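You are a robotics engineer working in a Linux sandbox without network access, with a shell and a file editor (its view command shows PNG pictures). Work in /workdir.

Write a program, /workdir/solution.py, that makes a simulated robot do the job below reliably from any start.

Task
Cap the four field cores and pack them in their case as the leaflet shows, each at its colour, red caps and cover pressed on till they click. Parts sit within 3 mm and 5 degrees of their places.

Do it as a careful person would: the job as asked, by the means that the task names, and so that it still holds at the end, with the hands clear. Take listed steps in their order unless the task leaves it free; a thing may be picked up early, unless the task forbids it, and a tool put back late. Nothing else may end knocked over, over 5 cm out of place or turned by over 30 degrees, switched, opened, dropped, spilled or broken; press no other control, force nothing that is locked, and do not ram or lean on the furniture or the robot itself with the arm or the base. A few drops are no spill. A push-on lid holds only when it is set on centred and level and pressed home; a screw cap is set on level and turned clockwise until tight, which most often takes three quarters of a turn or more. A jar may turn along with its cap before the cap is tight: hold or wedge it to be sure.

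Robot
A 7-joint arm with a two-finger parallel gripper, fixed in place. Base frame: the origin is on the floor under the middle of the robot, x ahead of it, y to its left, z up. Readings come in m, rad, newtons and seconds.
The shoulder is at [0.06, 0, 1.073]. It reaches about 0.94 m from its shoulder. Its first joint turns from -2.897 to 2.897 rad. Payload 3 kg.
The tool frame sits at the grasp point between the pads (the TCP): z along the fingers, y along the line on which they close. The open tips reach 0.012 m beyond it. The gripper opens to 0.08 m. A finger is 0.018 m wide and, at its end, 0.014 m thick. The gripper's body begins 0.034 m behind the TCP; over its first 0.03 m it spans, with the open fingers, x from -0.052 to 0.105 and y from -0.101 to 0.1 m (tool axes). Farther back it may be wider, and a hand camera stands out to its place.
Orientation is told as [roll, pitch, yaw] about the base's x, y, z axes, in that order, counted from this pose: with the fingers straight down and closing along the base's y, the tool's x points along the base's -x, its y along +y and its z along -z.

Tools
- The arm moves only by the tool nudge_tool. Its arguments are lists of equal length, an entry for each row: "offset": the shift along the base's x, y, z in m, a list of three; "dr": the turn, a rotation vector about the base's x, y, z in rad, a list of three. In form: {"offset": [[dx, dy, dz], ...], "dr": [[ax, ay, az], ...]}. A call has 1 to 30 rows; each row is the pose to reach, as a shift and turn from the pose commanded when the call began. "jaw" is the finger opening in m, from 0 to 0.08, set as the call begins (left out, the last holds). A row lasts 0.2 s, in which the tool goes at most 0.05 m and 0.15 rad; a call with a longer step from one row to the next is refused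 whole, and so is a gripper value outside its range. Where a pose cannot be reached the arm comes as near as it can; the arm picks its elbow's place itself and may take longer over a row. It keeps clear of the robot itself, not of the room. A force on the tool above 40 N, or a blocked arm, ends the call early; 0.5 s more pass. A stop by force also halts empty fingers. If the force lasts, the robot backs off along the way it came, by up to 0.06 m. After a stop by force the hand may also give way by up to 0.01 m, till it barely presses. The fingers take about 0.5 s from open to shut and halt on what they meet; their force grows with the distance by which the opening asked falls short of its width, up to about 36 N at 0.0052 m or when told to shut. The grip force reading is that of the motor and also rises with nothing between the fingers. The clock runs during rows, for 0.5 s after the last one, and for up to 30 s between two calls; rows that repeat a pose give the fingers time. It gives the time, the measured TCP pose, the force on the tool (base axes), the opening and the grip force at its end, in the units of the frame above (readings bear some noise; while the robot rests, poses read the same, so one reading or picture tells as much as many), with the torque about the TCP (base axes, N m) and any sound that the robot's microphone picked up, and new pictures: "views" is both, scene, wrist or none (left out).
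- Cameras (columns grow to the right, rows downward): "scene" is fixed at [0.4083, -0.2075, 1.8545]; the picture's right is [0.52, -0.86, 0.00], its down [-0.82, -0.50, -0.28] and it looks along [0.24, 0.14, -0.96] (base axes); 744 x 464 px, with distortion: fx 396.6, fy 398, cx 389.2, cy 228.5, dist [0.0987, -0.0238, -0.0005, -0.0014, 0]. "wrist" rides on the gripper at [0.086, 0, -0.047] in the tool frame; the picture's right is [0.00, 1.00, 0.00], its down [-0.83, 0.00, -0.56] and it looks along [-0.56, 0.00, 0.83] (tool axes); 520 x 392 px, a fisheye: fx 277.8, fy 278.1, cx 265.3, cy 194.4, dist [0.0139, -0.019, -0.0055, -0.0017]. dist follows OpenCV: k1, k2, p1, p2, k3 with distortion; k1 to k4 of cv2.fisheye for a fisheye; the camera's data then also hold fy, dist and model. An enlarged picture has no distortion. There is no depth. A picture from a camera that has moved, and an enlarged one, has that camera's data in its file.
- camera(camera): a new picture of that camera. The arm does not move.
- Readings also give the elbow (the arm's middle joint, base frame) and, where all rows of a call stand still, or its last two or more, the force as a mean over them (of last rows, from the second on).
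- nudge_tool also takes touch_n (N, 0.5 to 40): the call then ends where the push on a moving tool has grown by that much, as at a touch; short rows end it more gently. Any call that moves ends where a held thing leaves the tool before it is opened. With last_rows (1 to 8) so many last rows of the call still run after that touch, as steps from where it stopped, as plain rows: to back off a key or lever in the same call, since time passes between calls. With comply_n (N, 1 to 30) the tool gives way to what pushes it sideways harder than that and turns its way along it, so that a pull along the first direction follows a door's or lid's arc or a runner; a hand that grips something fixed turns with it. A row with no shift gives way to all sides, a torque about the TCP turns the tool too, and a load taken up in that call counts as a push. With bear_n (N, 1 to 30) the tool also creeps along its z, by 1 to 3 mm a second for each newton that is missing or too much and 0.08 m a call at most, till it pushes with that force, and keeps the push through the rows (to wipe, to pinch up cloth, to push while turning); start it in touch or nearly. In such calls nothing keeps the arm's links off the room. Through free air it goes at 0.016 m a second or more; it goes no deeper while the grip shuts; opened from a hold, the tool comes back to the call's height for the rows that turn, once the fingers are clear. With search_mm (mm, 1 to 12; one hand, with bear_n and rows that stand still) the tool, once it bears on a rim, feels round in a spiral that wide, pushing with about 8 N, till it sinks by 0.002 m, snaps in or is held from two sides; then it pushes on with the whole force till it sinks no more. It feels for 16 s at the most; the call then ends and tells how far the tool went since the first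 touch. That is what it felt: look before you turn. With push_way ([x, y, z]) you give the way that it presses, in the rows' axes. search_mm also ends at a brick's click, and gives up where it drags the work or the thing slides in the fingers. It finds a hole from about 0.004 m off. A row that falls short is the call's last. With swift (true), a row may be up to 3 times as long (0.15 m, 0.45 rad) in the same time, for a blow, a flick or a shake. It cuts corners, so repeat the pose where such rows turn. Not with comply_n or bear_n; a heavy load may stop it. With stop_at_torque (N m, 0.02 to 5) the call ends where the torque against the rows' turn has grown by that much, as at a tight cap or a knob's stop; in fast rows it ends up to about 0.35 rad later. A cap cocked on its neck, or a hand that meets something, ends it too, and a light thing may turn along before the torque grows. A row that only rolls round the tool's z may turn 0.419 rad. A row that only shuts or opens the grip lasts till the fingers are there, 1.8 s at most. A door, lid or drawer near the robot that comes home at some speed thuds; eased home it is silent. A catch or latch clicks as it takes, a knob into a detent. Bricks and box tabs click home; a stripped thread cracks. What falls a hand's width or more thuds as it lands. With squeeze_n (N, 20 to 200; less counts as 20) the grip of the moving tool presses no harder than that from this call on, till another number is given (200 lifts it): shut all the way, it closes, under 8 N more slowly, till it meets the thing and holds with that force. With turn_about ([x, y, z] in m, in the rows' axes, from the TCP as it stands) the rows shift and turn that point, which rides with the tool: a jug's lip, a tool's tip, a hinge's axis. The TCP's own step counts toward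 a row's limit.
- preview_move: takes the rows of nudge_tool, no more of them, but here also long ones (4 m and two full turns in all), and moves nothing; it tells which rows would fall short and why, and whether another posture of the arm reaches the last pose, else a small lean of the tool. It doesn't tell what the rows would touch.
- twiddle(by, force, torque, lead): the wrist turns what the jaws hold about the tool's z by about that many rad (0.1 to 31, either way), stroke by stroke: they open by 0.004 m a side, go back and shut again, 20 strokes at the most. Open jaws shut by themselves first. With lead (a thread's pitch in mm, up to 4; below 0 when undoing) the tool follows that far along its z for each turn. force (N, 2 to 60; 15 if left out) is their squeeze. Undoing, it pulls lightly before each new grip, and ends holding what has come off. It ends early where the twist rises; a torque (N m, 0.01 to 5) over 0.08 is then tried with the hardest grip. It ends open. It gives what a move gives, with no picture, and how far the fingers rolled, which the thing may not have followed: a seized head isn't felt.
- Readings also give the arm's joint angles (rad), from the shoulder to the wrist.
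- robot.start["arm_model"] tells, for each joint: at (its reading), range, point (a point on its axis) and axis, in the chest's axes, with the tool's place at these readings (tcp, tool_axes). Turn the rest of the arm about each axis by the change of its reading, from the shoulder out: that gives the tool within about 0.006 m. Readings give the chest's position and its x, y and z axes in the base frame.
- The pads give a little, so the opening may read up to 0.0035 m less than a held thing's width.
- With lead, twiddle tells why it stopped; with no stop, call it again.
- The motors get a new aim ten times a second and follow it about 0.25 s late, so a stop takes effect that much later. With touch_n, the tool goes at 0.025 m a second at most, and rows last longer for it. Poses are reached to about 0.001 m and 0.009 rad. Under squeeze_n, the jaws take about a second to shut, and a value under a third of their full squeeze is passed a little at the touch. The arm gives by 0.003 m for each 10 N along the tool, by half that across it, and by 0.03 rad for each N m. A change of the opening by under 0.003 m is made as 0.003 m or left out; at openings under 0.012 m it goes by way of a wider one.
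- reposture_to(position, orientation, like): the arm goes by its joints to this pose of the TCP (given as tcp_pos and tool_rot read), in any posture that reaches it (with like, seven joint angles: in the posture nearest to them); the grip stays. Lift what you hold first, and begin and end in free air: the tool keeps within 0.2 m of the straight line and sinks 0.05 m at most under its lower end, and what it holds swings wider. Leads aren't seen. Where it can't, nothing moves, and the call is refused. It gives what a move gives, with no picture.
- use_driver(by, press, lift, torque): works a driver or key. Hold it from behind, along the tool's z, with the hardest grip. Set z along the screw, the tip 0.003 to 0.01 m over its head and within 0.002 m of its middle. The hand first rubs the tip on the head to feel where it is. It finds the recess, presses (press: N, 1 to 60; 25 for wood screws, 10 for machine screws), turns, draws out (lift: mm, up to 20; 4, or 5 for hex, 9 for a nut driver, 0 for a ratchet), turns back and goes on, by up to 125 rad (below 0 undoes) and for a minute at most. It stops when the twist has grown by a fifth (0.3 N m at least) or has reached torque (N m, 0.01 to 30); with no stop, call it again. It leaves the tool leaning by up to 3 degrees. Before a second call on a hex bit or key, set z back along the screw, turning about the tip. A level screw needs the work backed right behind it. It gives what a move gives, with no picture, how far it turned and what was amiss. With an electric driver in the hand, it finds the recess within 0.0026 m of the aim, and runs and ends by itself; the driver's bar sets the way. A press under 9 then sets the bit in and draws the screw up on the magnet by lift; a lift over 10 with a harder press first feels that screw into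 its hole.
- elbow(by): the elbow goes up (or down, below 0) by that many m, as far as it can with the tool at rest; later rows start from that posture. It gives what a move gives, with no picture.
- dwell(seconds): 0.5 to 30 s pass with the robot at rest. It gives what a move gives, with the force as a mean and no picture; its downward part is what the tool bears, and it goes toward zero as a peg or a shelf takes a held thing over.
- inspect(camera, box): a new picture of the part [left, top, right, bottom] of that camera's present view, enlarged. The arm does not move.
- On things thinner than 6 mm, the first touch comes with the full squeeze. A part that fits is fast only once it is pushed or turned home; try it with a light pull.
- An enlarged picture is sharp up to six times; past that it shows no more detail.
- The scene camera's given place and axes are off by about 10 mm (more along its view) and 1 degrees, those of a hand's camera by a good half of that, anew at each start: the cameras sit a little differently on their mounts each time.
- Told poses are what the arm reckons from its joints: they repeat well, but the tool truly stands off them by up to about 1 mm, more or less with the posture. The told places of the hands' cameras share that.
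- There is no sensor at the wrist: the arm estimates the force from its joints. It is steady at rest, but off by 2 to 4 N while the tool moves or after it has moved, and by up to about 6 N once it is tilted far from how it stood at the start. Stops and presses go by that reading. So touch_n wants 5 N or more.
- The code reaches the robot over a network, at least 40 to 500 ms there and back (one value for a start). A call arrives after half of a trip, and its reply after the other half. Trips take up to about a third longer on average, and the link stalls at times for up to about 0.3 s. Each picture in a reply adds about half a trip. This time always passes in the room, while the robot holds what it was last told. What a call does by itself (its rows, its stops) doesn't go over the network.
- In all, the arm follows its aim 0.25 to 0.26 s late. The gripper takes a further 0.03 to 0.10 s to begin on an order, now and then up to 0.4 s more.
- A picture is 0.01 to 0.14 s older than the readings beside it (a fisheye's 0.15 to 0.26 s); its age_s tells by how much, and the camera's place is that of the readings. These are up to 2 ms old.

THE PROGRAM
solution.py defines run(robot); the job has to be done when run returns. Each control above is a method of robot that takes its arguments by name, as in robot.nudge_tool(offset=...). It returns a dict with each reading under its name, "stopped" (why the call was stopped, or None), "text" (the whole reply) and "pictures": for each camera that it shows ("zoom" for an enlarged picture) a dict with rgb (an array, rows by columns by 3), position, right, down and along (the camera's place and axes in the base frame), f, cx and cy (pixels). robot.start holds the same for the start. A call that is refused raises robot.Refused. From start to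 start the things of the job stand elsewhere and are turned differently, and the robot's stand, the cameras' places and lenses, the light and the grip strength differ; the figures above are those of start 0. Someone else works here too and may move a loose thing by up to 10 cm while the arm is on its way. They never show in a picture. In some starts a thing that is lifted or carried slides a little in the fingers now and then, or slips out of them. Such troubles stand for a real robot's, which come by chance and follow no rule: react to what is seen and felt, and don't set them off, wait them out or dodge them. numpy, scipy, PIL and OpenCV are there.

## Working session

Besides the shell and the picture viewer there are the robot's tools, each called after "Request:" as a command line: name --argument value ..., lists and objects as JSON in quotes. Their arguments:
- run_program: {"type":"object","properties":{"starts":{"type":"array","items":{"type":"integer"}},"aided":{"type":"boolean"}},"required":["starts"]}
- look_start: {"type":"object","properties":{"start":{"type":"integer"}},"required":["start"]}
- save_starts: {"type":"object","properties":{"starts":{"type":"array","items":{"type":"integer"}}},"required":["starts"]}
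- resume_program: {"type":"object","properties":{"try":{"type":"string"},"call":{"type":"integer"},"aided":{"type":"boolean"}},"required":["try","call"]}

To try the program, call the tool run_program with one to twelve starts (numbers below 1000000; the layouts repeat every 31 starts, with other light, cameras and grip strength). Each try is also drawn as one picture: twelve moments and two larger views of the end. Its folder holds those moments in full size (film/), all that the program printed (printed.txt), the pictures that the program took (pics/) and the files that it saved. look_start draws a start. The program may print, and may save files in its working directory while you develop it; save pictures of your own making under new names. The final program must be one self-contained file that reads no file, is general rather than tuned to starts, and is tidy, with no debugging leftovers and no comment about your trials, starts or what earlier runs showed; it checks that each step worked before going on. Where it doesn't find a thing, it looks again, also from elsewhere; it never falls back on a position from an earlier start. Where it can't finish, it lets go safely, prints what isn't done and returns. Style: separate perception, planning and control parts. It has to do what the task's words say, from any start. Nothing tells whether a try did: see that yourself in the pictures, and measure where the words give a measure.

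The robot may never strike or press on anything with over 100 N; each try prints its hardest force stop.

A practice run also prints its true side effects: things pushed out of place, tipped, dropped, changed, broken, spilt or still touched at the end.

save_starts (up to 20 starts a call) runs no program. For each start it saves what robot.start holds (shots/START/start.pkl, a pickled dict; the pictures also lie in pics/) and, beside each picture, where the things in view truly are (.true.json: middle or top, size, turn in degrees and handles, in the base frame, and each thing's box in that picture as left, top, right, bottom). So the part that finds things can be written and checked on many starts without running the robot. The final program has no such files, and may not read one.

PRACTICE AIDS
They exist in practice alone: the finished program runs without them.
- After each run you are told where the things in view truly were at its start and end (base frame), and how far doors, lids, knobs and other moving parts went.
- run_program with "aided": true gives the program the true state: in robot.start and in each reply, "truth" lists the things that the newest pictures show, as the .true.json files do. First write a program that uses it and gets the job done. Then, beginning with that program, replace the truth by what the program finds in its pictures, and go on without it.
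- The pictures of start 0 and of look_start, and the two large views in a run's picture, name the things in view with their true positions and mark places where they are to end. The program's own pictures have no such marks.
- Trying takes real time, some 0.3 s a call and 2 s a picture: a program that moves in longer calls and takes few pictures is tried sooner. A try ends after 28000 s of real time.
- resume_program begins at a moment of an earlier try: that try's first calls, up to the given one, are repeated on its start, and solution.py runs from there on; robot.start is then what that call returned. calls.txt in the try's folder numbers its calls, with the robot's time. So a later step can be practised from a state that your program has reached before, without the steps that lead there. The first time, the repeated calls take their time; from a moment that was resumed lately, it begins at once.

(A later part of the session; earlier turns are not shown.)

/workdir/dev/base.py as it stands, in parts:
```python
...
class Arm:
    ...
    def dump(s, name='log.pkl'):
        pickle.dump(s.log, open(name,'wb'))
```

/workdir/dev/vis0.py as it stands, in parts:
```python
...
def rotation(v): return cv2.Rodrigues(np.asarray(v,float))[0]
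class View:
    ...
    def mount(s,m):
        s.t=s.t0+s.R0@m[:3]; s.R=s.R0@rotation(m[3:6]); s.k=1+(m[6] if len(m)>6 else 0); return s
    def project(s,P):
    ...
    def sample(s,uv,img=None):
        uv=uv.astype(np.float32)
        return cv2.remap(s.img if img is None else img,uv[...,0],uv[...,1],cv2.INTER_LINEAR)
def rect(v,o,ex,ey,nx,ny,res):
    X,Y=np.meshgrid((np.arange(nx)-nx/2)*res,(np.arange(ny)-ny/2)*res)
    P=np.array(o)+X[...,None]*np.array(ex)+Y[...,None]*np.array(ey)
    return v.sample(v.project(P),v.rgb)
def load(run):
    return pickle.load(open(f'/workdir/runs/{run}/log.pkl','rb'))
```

View /tmp/m1.png

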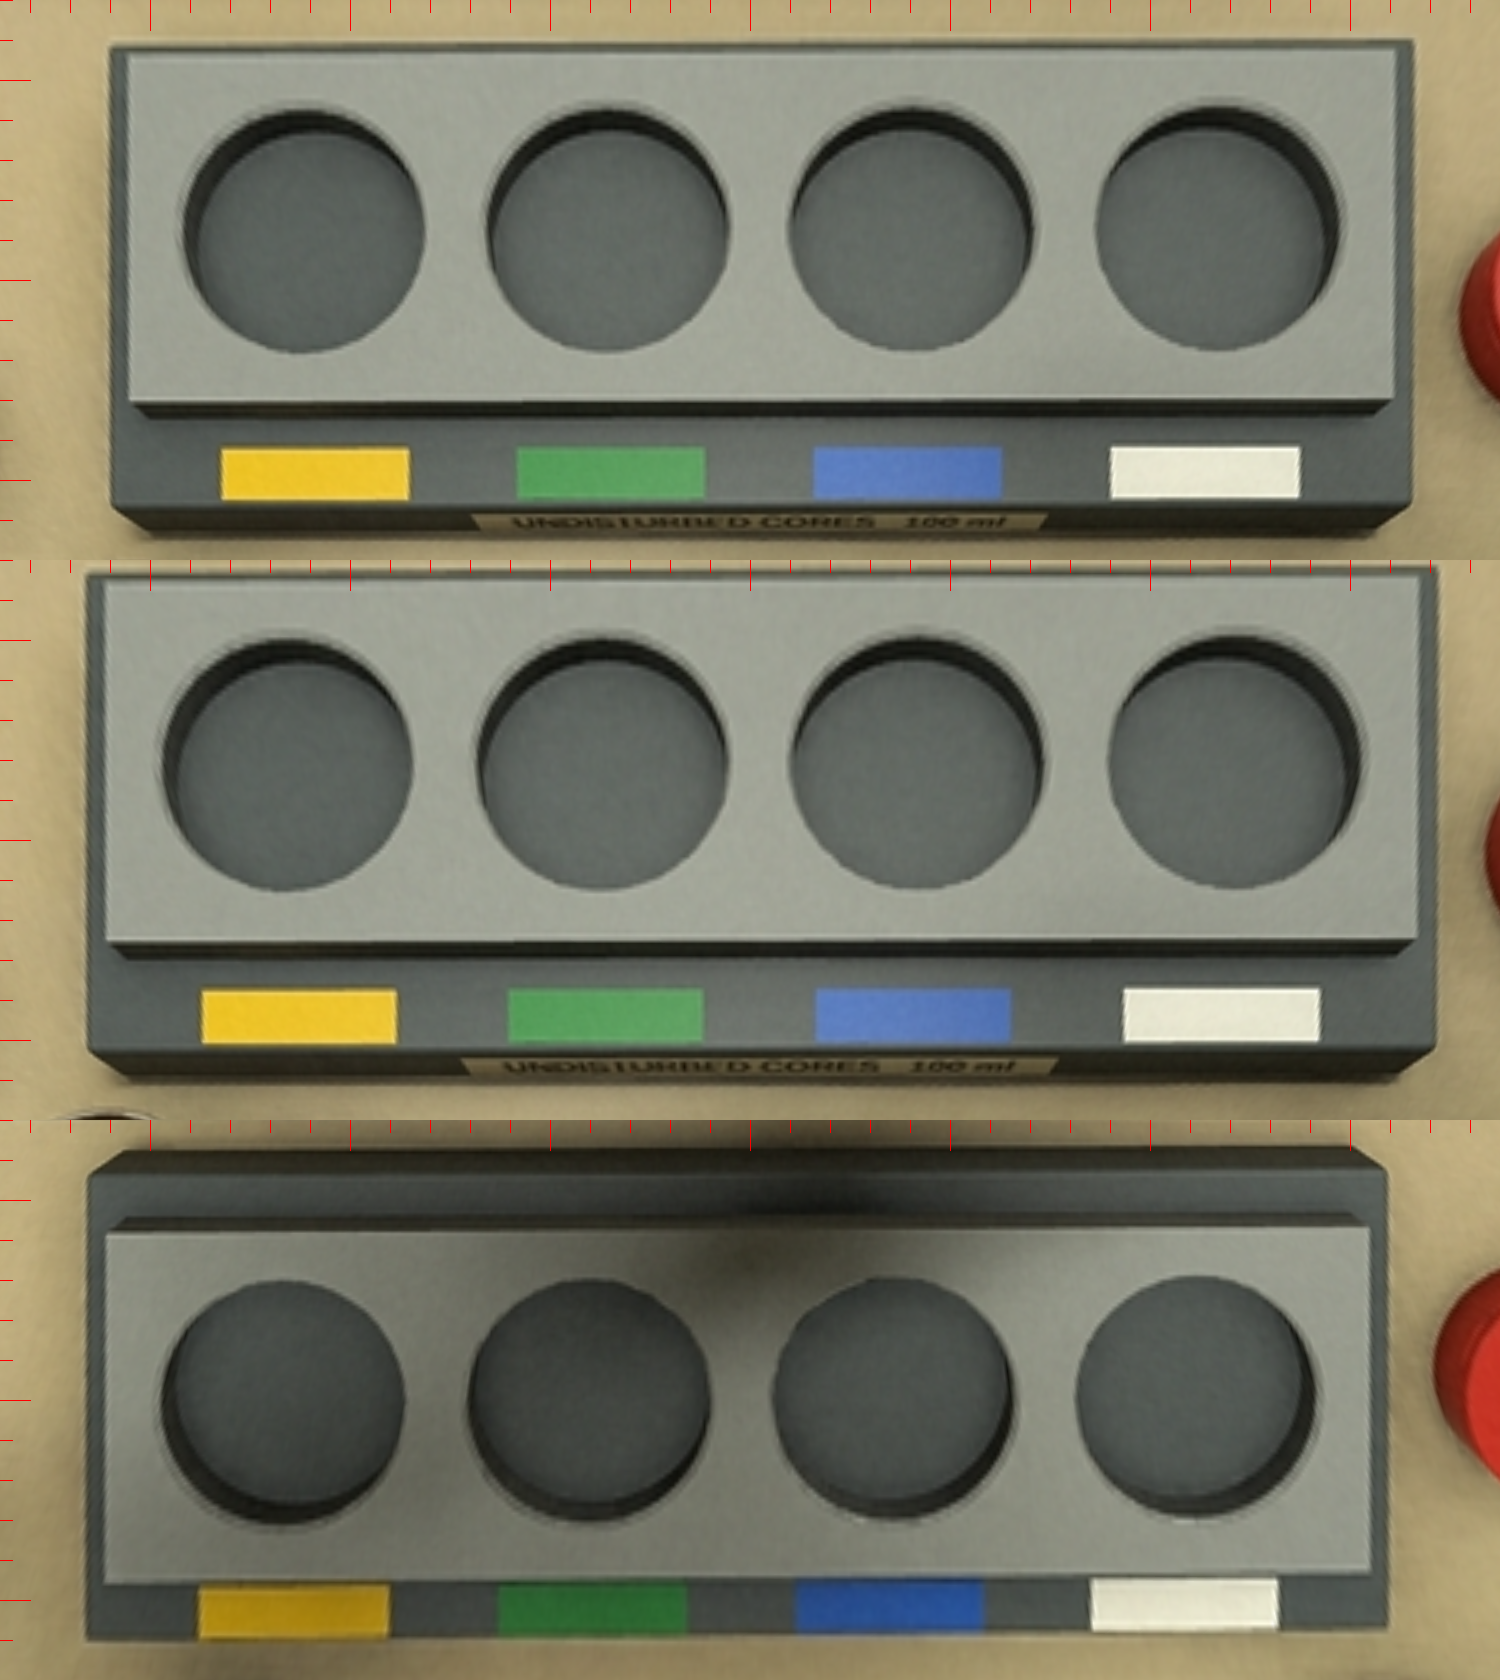

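View /tmp/m.png

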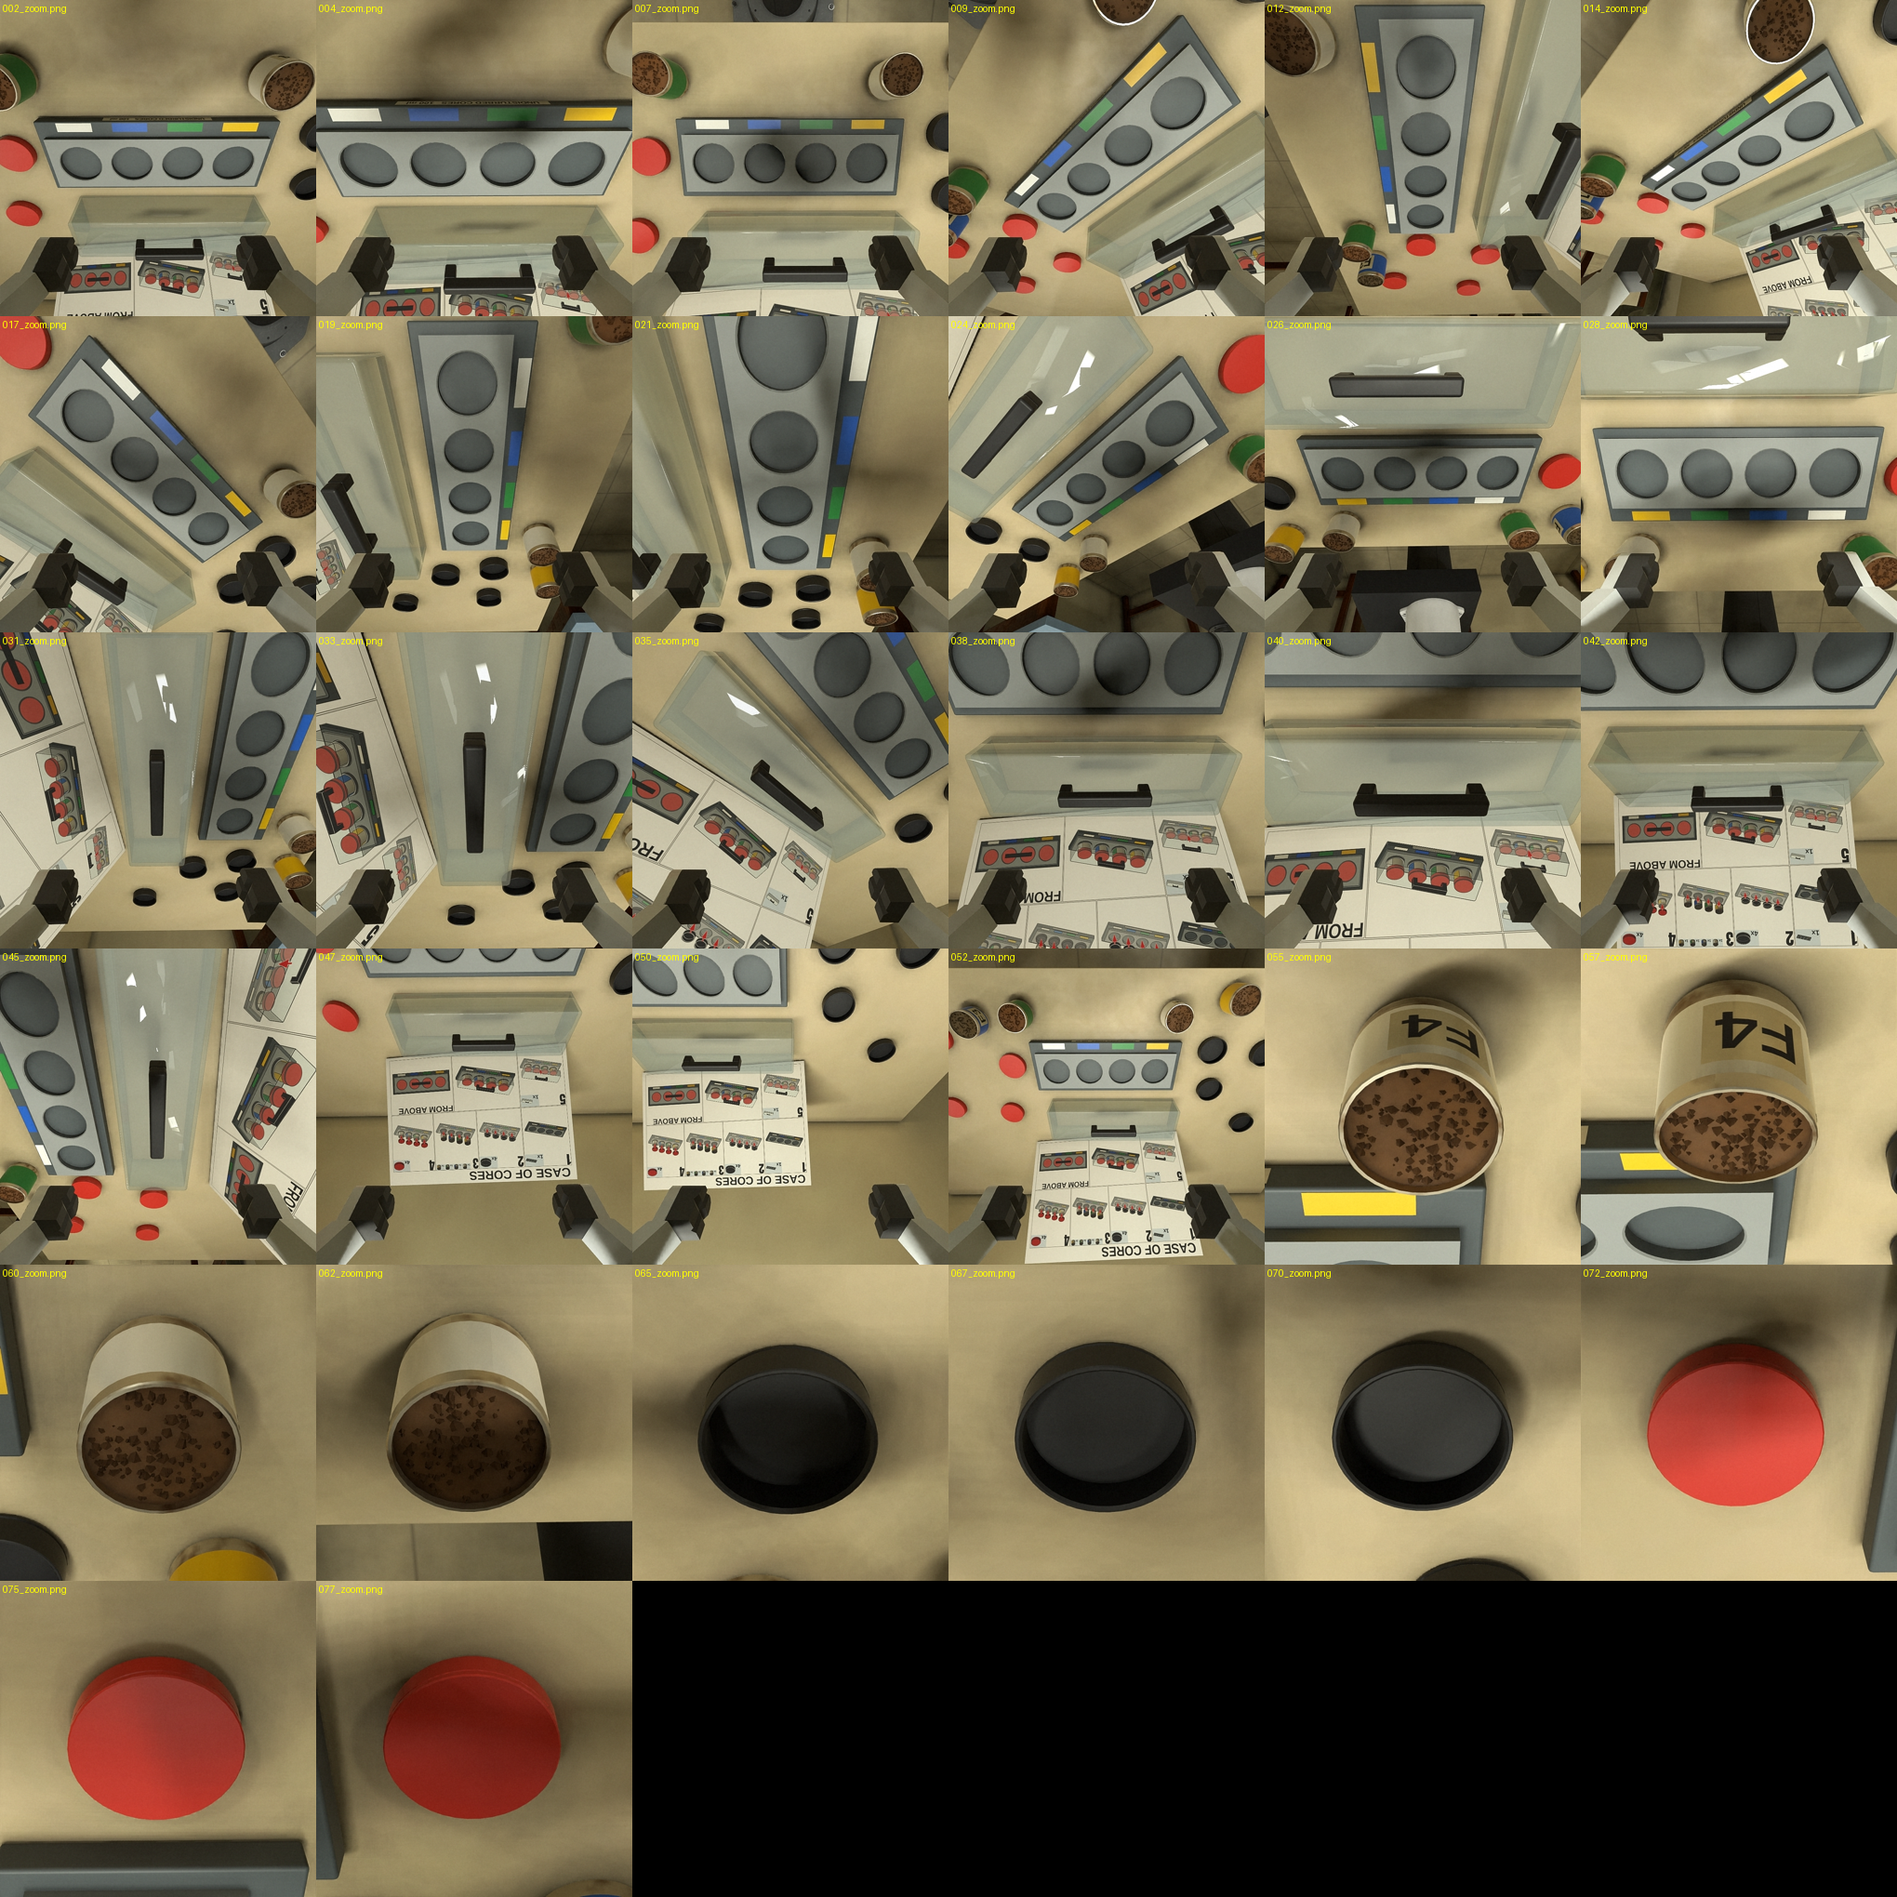

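```bash
cd /workdir; cat >> dev/vis0.py <<'EOF'
def measure(v,P,N,sign,reach,weights=(1/3,1/3,1/3)):
    """P points, N outward directions (3D, in the surface), T tangents"""
    P,T=P
    uv=v.project(P); t=v.project(P+T*1e-4)-uv; t/=np.linalg.norm(t,axis=1)[:,None]+1e-12
    n=np.stack([t[:,1],-t[:,0]],1); o=v.project(P+N*1e-4)-uv; n*=np.sign((n*o).sum(1))[:,None]
    s=np.arange(-reach-1,reach+1.01,0.5)
    prof=v.sample(uv[:,None]+s[None,:,None]*n[:,None])@np.array(weights,np.float32)
    g=(prof[:,2:]-prof[:,:-2]); g=np.where(sign[:,None]==0,abs(g),g*sign[:,None]); s=s[1:-1]
    k=np.argmax(g[:,1:-1],1)+1; i=np.arange(len(k)); a,b,c=g[i,k-1],g[i,k],g[i,k+1]
    off=s[k]+0.5*np.clip(0.5*(a-c)/np.minimum(a-2*b+c,-1e-6),-1,1)
    ok=(b>3)&(b>=a)&(b>=c)&(uv>8).all(1)&(uv[:,0]<v.w-8)&(uv[:,1]<v.h-8)
    return uv+off[:,None]*n,n,ok,b
def bundle(V,model,par,free,reaches,verbose=True):
    """model(par, view, sel) -> P,T,N,sign,visible,label"""
    mk=['m%d'%i for i in range(7)]
    def setm(p):
        for v in V: v.mount(np.array([p[k] for k in mk]))
    for reach in reaches:
        setm(par); obs=[]
        for v in V:
            v.eye=v.t.copy()
            P,T,N,sg,vis,lab=model(par,v)
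            q,n,ok,b=measure(v,(P,T),N,sg,reach*getattr(v,'scale',1),getattr(v,'wts',(1/3,1/3,1/3))); ok&=vis
            if getattr(v,'fingers',True): ok&=~((q[:,1]>v.project(v.t+v.R@np.array([0,.30,1]))[1])&(abs(q[:,0]-v.c[0])>.25*v.f[0]))
            obs.append((q[ok],n[ok],ok,lab[ok]))
        def res(p):
            setm(p)
            return np.concatenate([((v.project(model(p,v)[0][ok])-q)*n).sum(1) for v,(q,n,ok,_) in zip(V,obs)])
        for it in range(3):
            r=res(par)
            if it==0: J=np.stack([(res({**par,k:par[k]+1e-6})-r)/1e-6 for k in free],1)
            sc=max(0.15,1.5*np.median(abs(r))); w=1/(1+(r/sc)**2)
            d=-np.linalg.solve(J.T@(J*w[:,None])+1e-3*np.eye(len(free)),J.T@(w*r))
            for k,x in zip(free,d): par[k]+=x
    r=res(par); lab=np.concatenate([o[3] for o in obs]); vi=np.concatenate([np.full(len(o[0]),i) for i,o in enumerate(obs)])
    if verbose:
        print({k:round(float(par[k])*1000,2) for k in free})
        print('labels',[(int(l),int((lab==l).sum()),round(float(np.median(r[lab==l])),2),round(float(np.median(abs(r[lab==l]))),2)) for l in np.unique(lab)])
        print('views',[round(float(np.median(abs(r[vi==l]))),2) for l in np.unique(vi)])
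    return obs
def seg(a,b,n,N,sign,lab):
    a=np.array(a,float); b=np.array(b,float); t=(np.arange(n)+1)/(n+1)
    return a+t[:,None]*(b-a),np.tile((b-a)/np.linalg.norm(b-a),(n,1)),np.tile(np.array(N,float),(n,1)),np.full(n,sign),np.ones(n,bool),np.full(n,lab)
def circ(c,r,n,sign,lab):
    a=np.arange(n)*2*np.pi/n; N=np.stack([np.cos(a),np.sin(a),0*a],1)
    return [np.array(c)+r*N,np.stack([-N[:,1],N[:,0],0*a],1),N,np.full(n,sign),np.ones(n,bool),np.full(n,lab)]
def box(u0,u1,v0,v1,z,nu,nv,sign,lab):
    return [seg([u0,v0,z],[u1,v0,z],nu,[0,-1,0],sign,lab),seg([u0,v1,z],[u1,v1,z],nu,[0,1,0],sign,lab+1),seg([u0,v0,z],[u0,v1,z],nv,[-1,0,0],sign,lab+2),seg([u1,v0,z],[u1,v1,z],nv,[1,0,0],sign,lab+3)]
def join(L,R,t):
    P,T,N,s,v,l=[np.concatenate(x) for x in zip(*L)]
    return P@R.T+t,T@R.T,N@R.T,s,v,l
def draw(V,model,par,name='/tmp/m.png',cols=4,k=1):
    ims=[]
    for v in V:
        im=cv2.resize(v.rgb,None,fx=k,fy=k,interpolation=cv2.INTER_CUBIC); v.eye=v.t; m=model(par,v)
        for p in v.project(m[0][m[4]]): cv2.circle(im,(int(((p[0]+.5)*k-.5)*16),int(((p[1]+.5)*k-.5)*16)),12,(255,0,255),-1,cv2.LINE_AA,4)
        ims.append(im)
    while len(ims)%cols: ims.append(ims[0]*0)
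    cv2.imwrite(name,np.vstack([np.hstack(ims[i:i+cols]) for i in range(0,len(ims),cols)])[:,:,::-1])
EOF
cat > dev/geo1.py <<'EOF'
from vis0 import *
L=load('005_start19'); V=[View(p) for r in L[1:] for k,p in r.get('pictures',{}).items()]
def case(p,v):
    R=rotation([p['rx'],p['ry'],0])@rotation([0,0,p['yaw']]); t=np.array([p['x'],p['y'],p['z']]); e=(v.eye-t)@R
    L=box(-p['a'],p['a'],-p['b'],p['b'],0,40,12,-1,0)
    for i in range(4):
        u=(i-1.5)*p['pitch']
        c=circ([u,p['wv'],0],p['ro'],48,1,10); d=e-c[0]; d[:,2]=0; c[4]=(d*c[2]).sum(1)>0.3*np.linalg.norm(d,axis=1); L.append(c)
        c=circ([u,p['wv'],p['cz']],p['ri'],48,1,11); d=e-c[0]; d[:,2]=0; c[4]=(d*c[2]).sum(1)<-0.3*np.linalg.norm(d,axis=1); L.append(c)
        c=circ([u,p['wv'],p['fz']],p['ri'],48,-1,12); d=e-c[0]; d[:,2]=0; c[4]=((d*c[2]).sum(1)<-0.8*np.linalg.norm(d,axis=1))&(np.linalg.norm(d,axis=1)>.12); L.append(c)
        L+=box(u-p['tl'],u+p['tl'],p['t0'],p['t1'],p['tz'],10,3,-1,20)
    bb=box(-p['A'],p['A'],p['B0'],p['B1'],p['tz'],40,14,1,30)
    for s in bb:
        s[4][:]=((e-s[0])*s[2]).sum(1)<0
        if s[5][0]==31: s[4][:]&=(s[0][:,1]-e[1])/e[2]<.5
    L+=bb
    return join(L,R,t)
par=dict(x=.558,y=.03,z=.764,yaw=-np.pi/2,rx=0,ry=0,a=.158,b=.044,pitch=.076,wv=0,ro=.0315,ri=.0303,cz=-.001,fz=-.008,tl=.024,t0=-.066,t1=-.053,tz=-.008,A=.168,B0=-.068,B1=.052,**{'m%d'%i:0. for i in range(7)})
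M=['m%d'%i for i in range(6)]
Z=V[1:24:2]
bundle(Z,case,par,['x','y','z','yaw']+M,[10,8,5,3,3])
geo=['a','b','pitch','wv','ro','ri','cz','fz','tl','t0','t1','tz','A','B0','B1']
bundle(Z,case,par,['x','y','z','yaw']+M+geo,[3,3,2,2,2])
draw(Z[:8],case,par)
p2=dict(par); bundle(Z,case,p2,['x','y','z','yaw','rx','ry']+M+['m6']+geo,[2,2,2])
p2=dict(par); bundle(V[0:24:2],case,p2,['x','y','z','yaw']+M+geo,[2,2,2])
p2=dict(par); bundle(V[0:24:2],case,p2,['x','y','z','yaw']+M+['m6'],[2,2,2])
pickle.dump(par,open('/tmp/par.pkl','wb'))
EOF
cd dev; time python3 geo1.py
```

```text
{'x': 555.8, 'y': 29.97, 'z': 762.59, 'yaw': -1579.98, 'm0': 1.35, 'm1': -5.63, 'm2': -2.12, 'm3': 3.49, 'm4': 3.02, 'm5': 11.95}
labels [(0, 476, 0.09, 0.18), (1, 469, 1.41, 1.41), (2, 109, 0.25, 0.4), (3, 111, 0.08, 0.13), (10, 740, 0.37, 0.54), (11, 1090, 0.03, 0.47), (12, 427, -0.04, 0.37), (20, 421, 0.84, 0.88), (21, 468, -1.43, 1.43), (22, 129, 0.0, 0.64), (23, 135, -0.45, 0.6), (30, 230, 1.69, 1.69), (31, 156, -1.43, 1.43), (32, 152, -0.42, 0.42), (33, 123, -0.09, 0.5)]
views [0.42, 0.69, 0.57, 0.57, 0.85, 0.43, 0.63, 0.96, 1.05, 0.61, 0.46, 0.84]
{'x': 555.22, 'y': 30.01, 'z': 763.29, 'yaw': -1569.83, 'm0': 0.08, 'm1': -4.88, 'm2': -0.84, 'm3': 4.41, 'm4': 7.27, 'm5': 2.74, 'a': 156.79, 'b': 42.98, 'pitch': 75.87, 'wv': -0.0, 'ro': 30.96, 'ri': 30.2, 'cz': -1.18, 'fz': -7.97, 'tl': 24.06, 't0': -64.05, 't1': -50.84, 'tz': -7.7, 'A': 167.04, 'B0': -65.34, 'B1': 53.38}
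labels [(0, 475, 0.0, 0.12), (1, 476, 0.01, 0.18), (2, 108, 0.03, 0.34), (3, 111, -0.02, 0.15), (10, 741, 0.0, 0.2), (11, 1089, -0.02, 0.16), (12, 424, 0.02, 0.14), (20, 418, -0.01, 0.28), (21, 468, -0.0, 0.14), (22, 133, 0.05, 0.26), (23, 136, -0.04, 0.26), (30, 230, -0.0, 0.27), (31, 155, -0.01, 0.16), (32, 137, -0.09, 0.29), (33, 116, 0.5, 0.61)]
views [0.12, 0.15, 0.2, 0.12, 0.17, 0.2, 0.15, 0.21, 0.24, 0.25, 0.21, 0.17]
{'x': 555.21, 'y': 29.91, 'z': 763.22, 'yaw': -1571.9, 'rx': 1.99, 'ry': -0.25, 'm0': 0.15, 'm1': -4.97, 'm2': -0.93, 'm3': 4.11, 'm4': 6.93, 'm5': 4.97, 'm6': 1.92, 'a': 156.59, 'b': 42.93, 'pitch': 75.76, 'wv': -0.01, 'ro': 30.91, 'ri': 30.16, 'cz': -1.15, 'fz': -7.94, 'tl': 24.03, 't0': -63.98, 't1': -50.78, 'tz': -7.68, 'A': 166.84, 'B0': -65.26, 'B1': 53.27}
labels [(0, 475, 0.0, 0.13), (1, 476, 0.0, 0.15), (2, 109, 0.11, 0.22), (3, 111, -0.07, 0.13), (10, 742, -0.0, 0.19), (11, 1089, -0.01, 0.13), (12, 423, 0.01, 0.12), (20, 418, -0.01, 0.27), (21, 467, -0.0, 0.17), (22, 131, 0.02, 0.19), (23, 135, -0.01, 0.25), (30, 230, 0.02, 0.27), (31, 155, 0.0, 0.21), (32, 149, -0.03, 0.41), (33, 117, 0.4, 0.54)]
views [0.13, 0.17, 0.16, 0.11, 0.15, 0.2, 0.18, 0.19, 0.21, 0.19, 0.2, 0.16]
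{'x': 555.19, 'y': 30.01, 'z': 763.17, 'yaw': -1565.99, 'm0': -0.3, 'm1': -4.77, 'm2': -0.85, 'm3': 3.37, 'm4': 10.13, 'm5': -0.61, 'a': 156.82, 'b': 43.01, 'pitch': 75.89, 'wv': 0.01, 'ro': 30.91, 'ri': 30.5, 'cz': -1.29, 'fz': -8.06, 'tl': 24.1, 't0': -64.11, 't1': -50.73, 'tz': -7.83, 'A': 167.16, 'B0': -65.44, 'B1': 53.54}
labels [(0, 476, -0.01, 0.16), (1, 477, 0.03, 0.23), (2, 109, 0.02, 0.26), (3, 114, -0.02, 0.1), (10, 741, 0.0, 0.19), (11, 1097, -0.02, 0.22), (12, 429, 0.01, 0.14), (20, 406, 0.01, 0.31), (21, 454, 0.01, 0.19), (22, 128, 0.02, 0.31), (23, 134, -0.06, 0.22), (30, 215, 0.02, 0.32), (31, 157, -0.02, 0.18), (32, 157, -0.11, 0.24), (33, 130, 0.21, 0.39)]
views [0.15, 0.19, 0.25, 0.17, 0.2, 0.21, 0.17, 0.27, 0.26, 0.25, 0.23, 0.2]
{'x': 555.21, 'y': 30.03, 'z': 763.29, 'yaw': -1565.92, 'm0': -0.27, 'm1': -4.78, 'm2': -0.97, 'm3': 3.35, 'm4': 10.06, 'm5': -0.71, 'm6': 0.73}
labels [(0, 476, -0.04, 0.17), (1, 477, 0.07, 0.23), (2, 109, 0.08, 0.22), (3, 114, 0.03, 0.16), (10, 741, -0.0, 0.18), (11, 1095, -0.12, 0.23), (12, 429, -0.06, 0.15), (20, 406, -0.04, 0.37), (21, 453, -0.06, 0.18), (22, 129, -0.0, 0.22), (23, 134, -0.09, 0.19), (30, 215, 0.01, 0.34), (31, 157, -0.04, 0.18), (32, 158, -0.1, 0.31), (33, 130, 0.33, 0.46)]
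views [0.17, 0.21, 0.25, 0.17, 0.23, 0.24, 0.19, 0.26, 0.22, 0.24, 0.24, 0.21]
real	0m12.782s
user	0m13.126s
sys	0m1.499s
```

View /tmp/m.png

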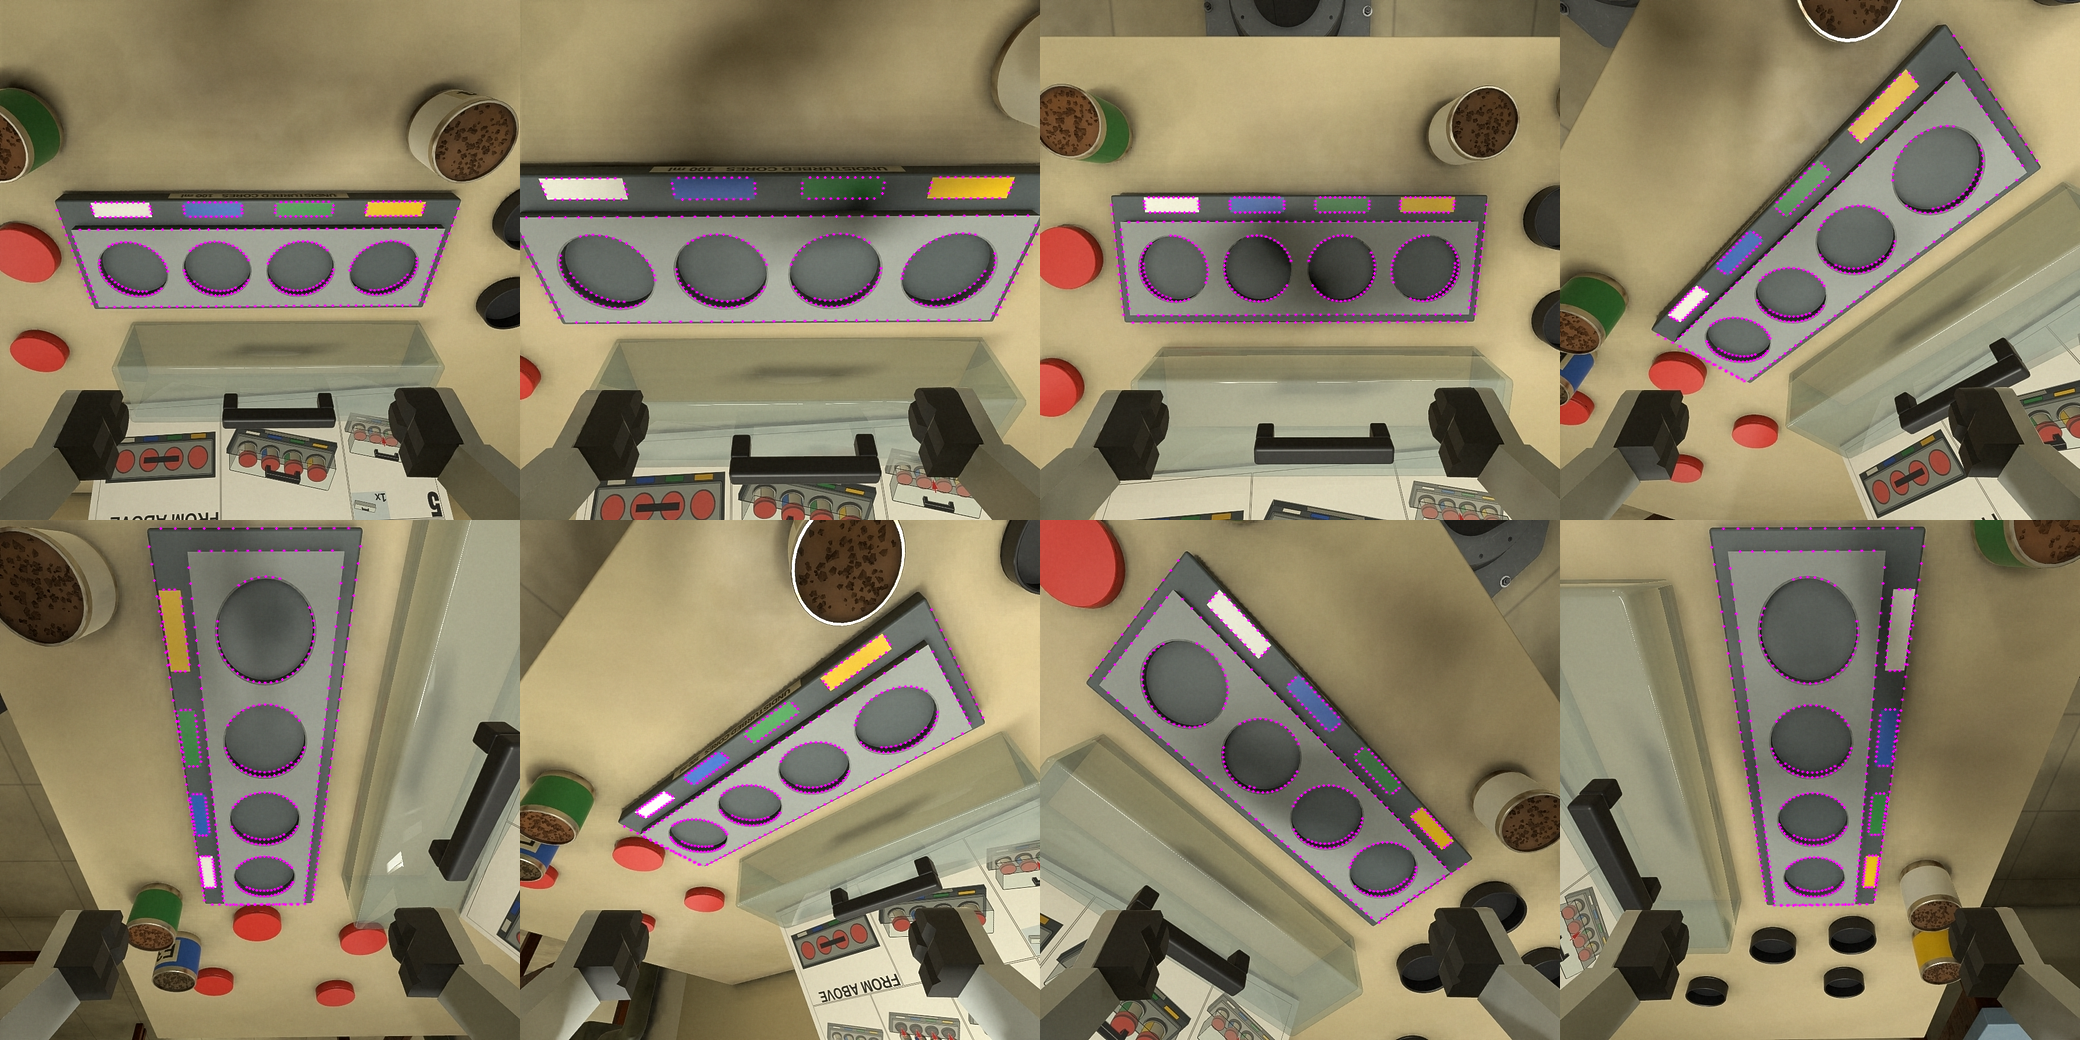

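```bash
cd /workdir/dev; sed -i 's/for it in range(3):/for it in range(8):/' vis0.py; cat > geo2.py <<'EOF'
from vis0 import *
src=open('geo1.py').read().split('Z=V[1:24:2]')[0]; exec(src)
par=pickle.load(open('/tmp/par.pkl','rb'))
par.update(a=.157,b=.043,pitch=.076,wv=0,ro=.031,ri=.03025,cz=-.0012,fz=-.008,tl=.0241,t0=-.0641,t1=-.0509,tz=-.0078,A=.1672,B0=-.0654,B1=.0535)
Z=V[1:24:2]+[V[i] for i in (25,27,37,43)]
bundle(Z,case,par,['x','y','z','yaw']+M,[3,3,3,2,2,2,2,2])
m={k:par[k] for k in M+['m6']}
pickle.dump(par,open('/tmp/par2.pkl','wb'))
def cyl(p,v):
    t=np.array([p['x'],p['y'],p['z']]); e=v.eye-t
    def side(c): 
        d=e-c[0]; d[:,2]=0; return (d*c[2]).sum(1)/np.linalg.norm(d,axis=1)
    a=circ([0,0,0],p['r'],90,1,0); a[4]=side(a)<-.1
    b=circ([0,0,-p['h']],p['r2'],90,1,1); b[4]=side(b)>.1
    L=[a,b]
    if 'ri' in p:
        c=circ([0,0,0],p['ri'],90,1,2); L.append(c); c[4]=side(c)>0
        c=circ([0,0,0],p['ri2'],90,1,3); L.append(c); c[4]=side(c)<0
        a[3][:]=0; b[3][:]=0
        for k,l in (('b0',4),('b1',5)):
            c=circ([0,0,-p[k]],p['r'],90,0,l); L.append(c); c[4]=side(c)>.3
    return join(L,np.eye(3),t)
for v in V: v.fingers=False
p=dict(x=.51,y=.271,z=.757,r=.0295,r2=.0295,h=.017,**m); Z=V[53:58:2]; bundle(Z,cyl,p,['x','y','z','r','h'],[12,8,4,3,3]); draw(Z,cyl,p,'/tmp/a.png')
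p=dict(x=.547,y=-.189,z=.753,r=.0295,r2=.0295,h=.013,**m); Z=V[59:64:2]
for v in Z: v.wts=(-.5,1,0)
bundle(Z,cyl,p,['x','y','z','r','h'],[12,8,4,3,3]); draw(Z,cyl,p,'/tmp/b.png')
p=dict(x=.436,y=.17,z=.79,r=.0265,r2=.0265,ri=.025,ri2=.025,h=.05,b0=.01,b1=.04,**m); Z=V[45:52:2]; bundle(Z,cyl,p,['x','y','z'],[5,4,3]);bundle(Z,cyl,p,['x','y','z','r','ri','ri2','h','b0','b1'],[8,4,3,3]); draw(Z,cyl,p,'/tmp/c.png')
cv2.imwrite('/tmp/m.png',np.vstack([cv2.imread(f'/tmp/{k}.png') for k in 'abc']))
for v in V: v.mount(np.array(list(m.values())))
out=[rect(V[27],[.689,.049,.833],[0,-1,0],[-1,0,0],1400,440,.00025),rect(V[33],[.682,.049,.79],[0,-1,0],[0,0,-1],1400,480,.00025),rect(V[35],[.641,.049,.79],[0,-1,0],[0,0,-1],1400,480,.00025)]
for im in out:
    h=im.shape[0]//2
    for x in range(-17,18): cv2.line(im,(700+x*40,0),(700+x*40,12 if x%5 else 30),(255,0,0),1)
    for y in range(-5,6): cv2.line(im,(0,h+y*40),(12 if y%5 else 30,h+y*40),(255,0,0),1)
cv2.imwrite('/tmp/m1.png',np.vstack(out)[:,:,::-1])
EOF
python3 geo2.py
```

```text
{'x': 555.21, 'y': 29.99, 'z': 763.38, 'yaw': -1570.06, 'm0': 0.2, 'm1': -4.73, 'm2': -1.22, 'm3': 4.9, 'm4': 6.76, 'm5': 3.05}
labels [(0, 588, -0.01, 0.14), (1, 624, -0.03, 0.16), (2, 139, 0.13, 0.35), (3, 123, -0.0, 0.13), (10, 998, -0.02, 0.2), (11, 1374, -0.02, 0.18), (12, 575, 0.05, 0.16), (20, 507, -0.04, 0.29), (21, 581, -0.01, 0.22), (22, 164, -0.01, 0.22), (23, 168, -0.01, 0.24), (30, 283, 0.0, 0.33), (31, 155, 0.04, 0.17), (32, 166, -0.2, 0.32), (33, 133, 0.32, 0.54)]
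views [0.13, 0.18, 0.2, 0.17, 0.18, 0.26, 0.16, 0.2, 0.26, 0.18, 0.25, 0.19, 0.24, 0.21, 0.26, 0.17]
{'x': 509.64, 'y': 270.65, 'z': 756.44, 'r': 29.39, 'h': 15.41}
labels [(0, 148, -0.03, 0.33), (1, 101, 0.04, 0.39)]
views [0.35, 1.09, 0.15]
{'x': 547.09, 'y': -189.32, 'z': 752.46, 'r': 29.4, 'h': 11.94}
labels [(0, 148, -0.02, 0.42), (1, 104, 0.01, 0.43)]
views [1.25, 0.19, 0.45]
{'x': 435.73, 'y': 169.95, 'z': 789.82}
labels [(0, 190, 0.6, 0.68), (1, 96, 1.61, 1.64), (2, 157, 1.19, 1.19), (3, 187, 0.06, 0.48), (4, 6, -3.0, 3.04), (5, 88, -2.21, 2.21)]
views [1.04, 0.78, 0.72, 1.49]
{'x': 435.72, 'y': 169.96, 'z': 789.87, 'r': 24.98, 'ri': 24.78, 'ri2': 24.95, 'h': 47.93, 'b0': 12.94, 'b1': 44.92}
labels [(0, 175, 0.07, 0.45), (1, 135, 0.42, 1.31), (2, 157, 0.01, 0.47), (3, 187, 0.03, 0.45), (4, 40, 0.22, 0.97), (5, 96, -0.27, 0.77)]
views [0.62, 0.51, 0.44, 0.95]
```

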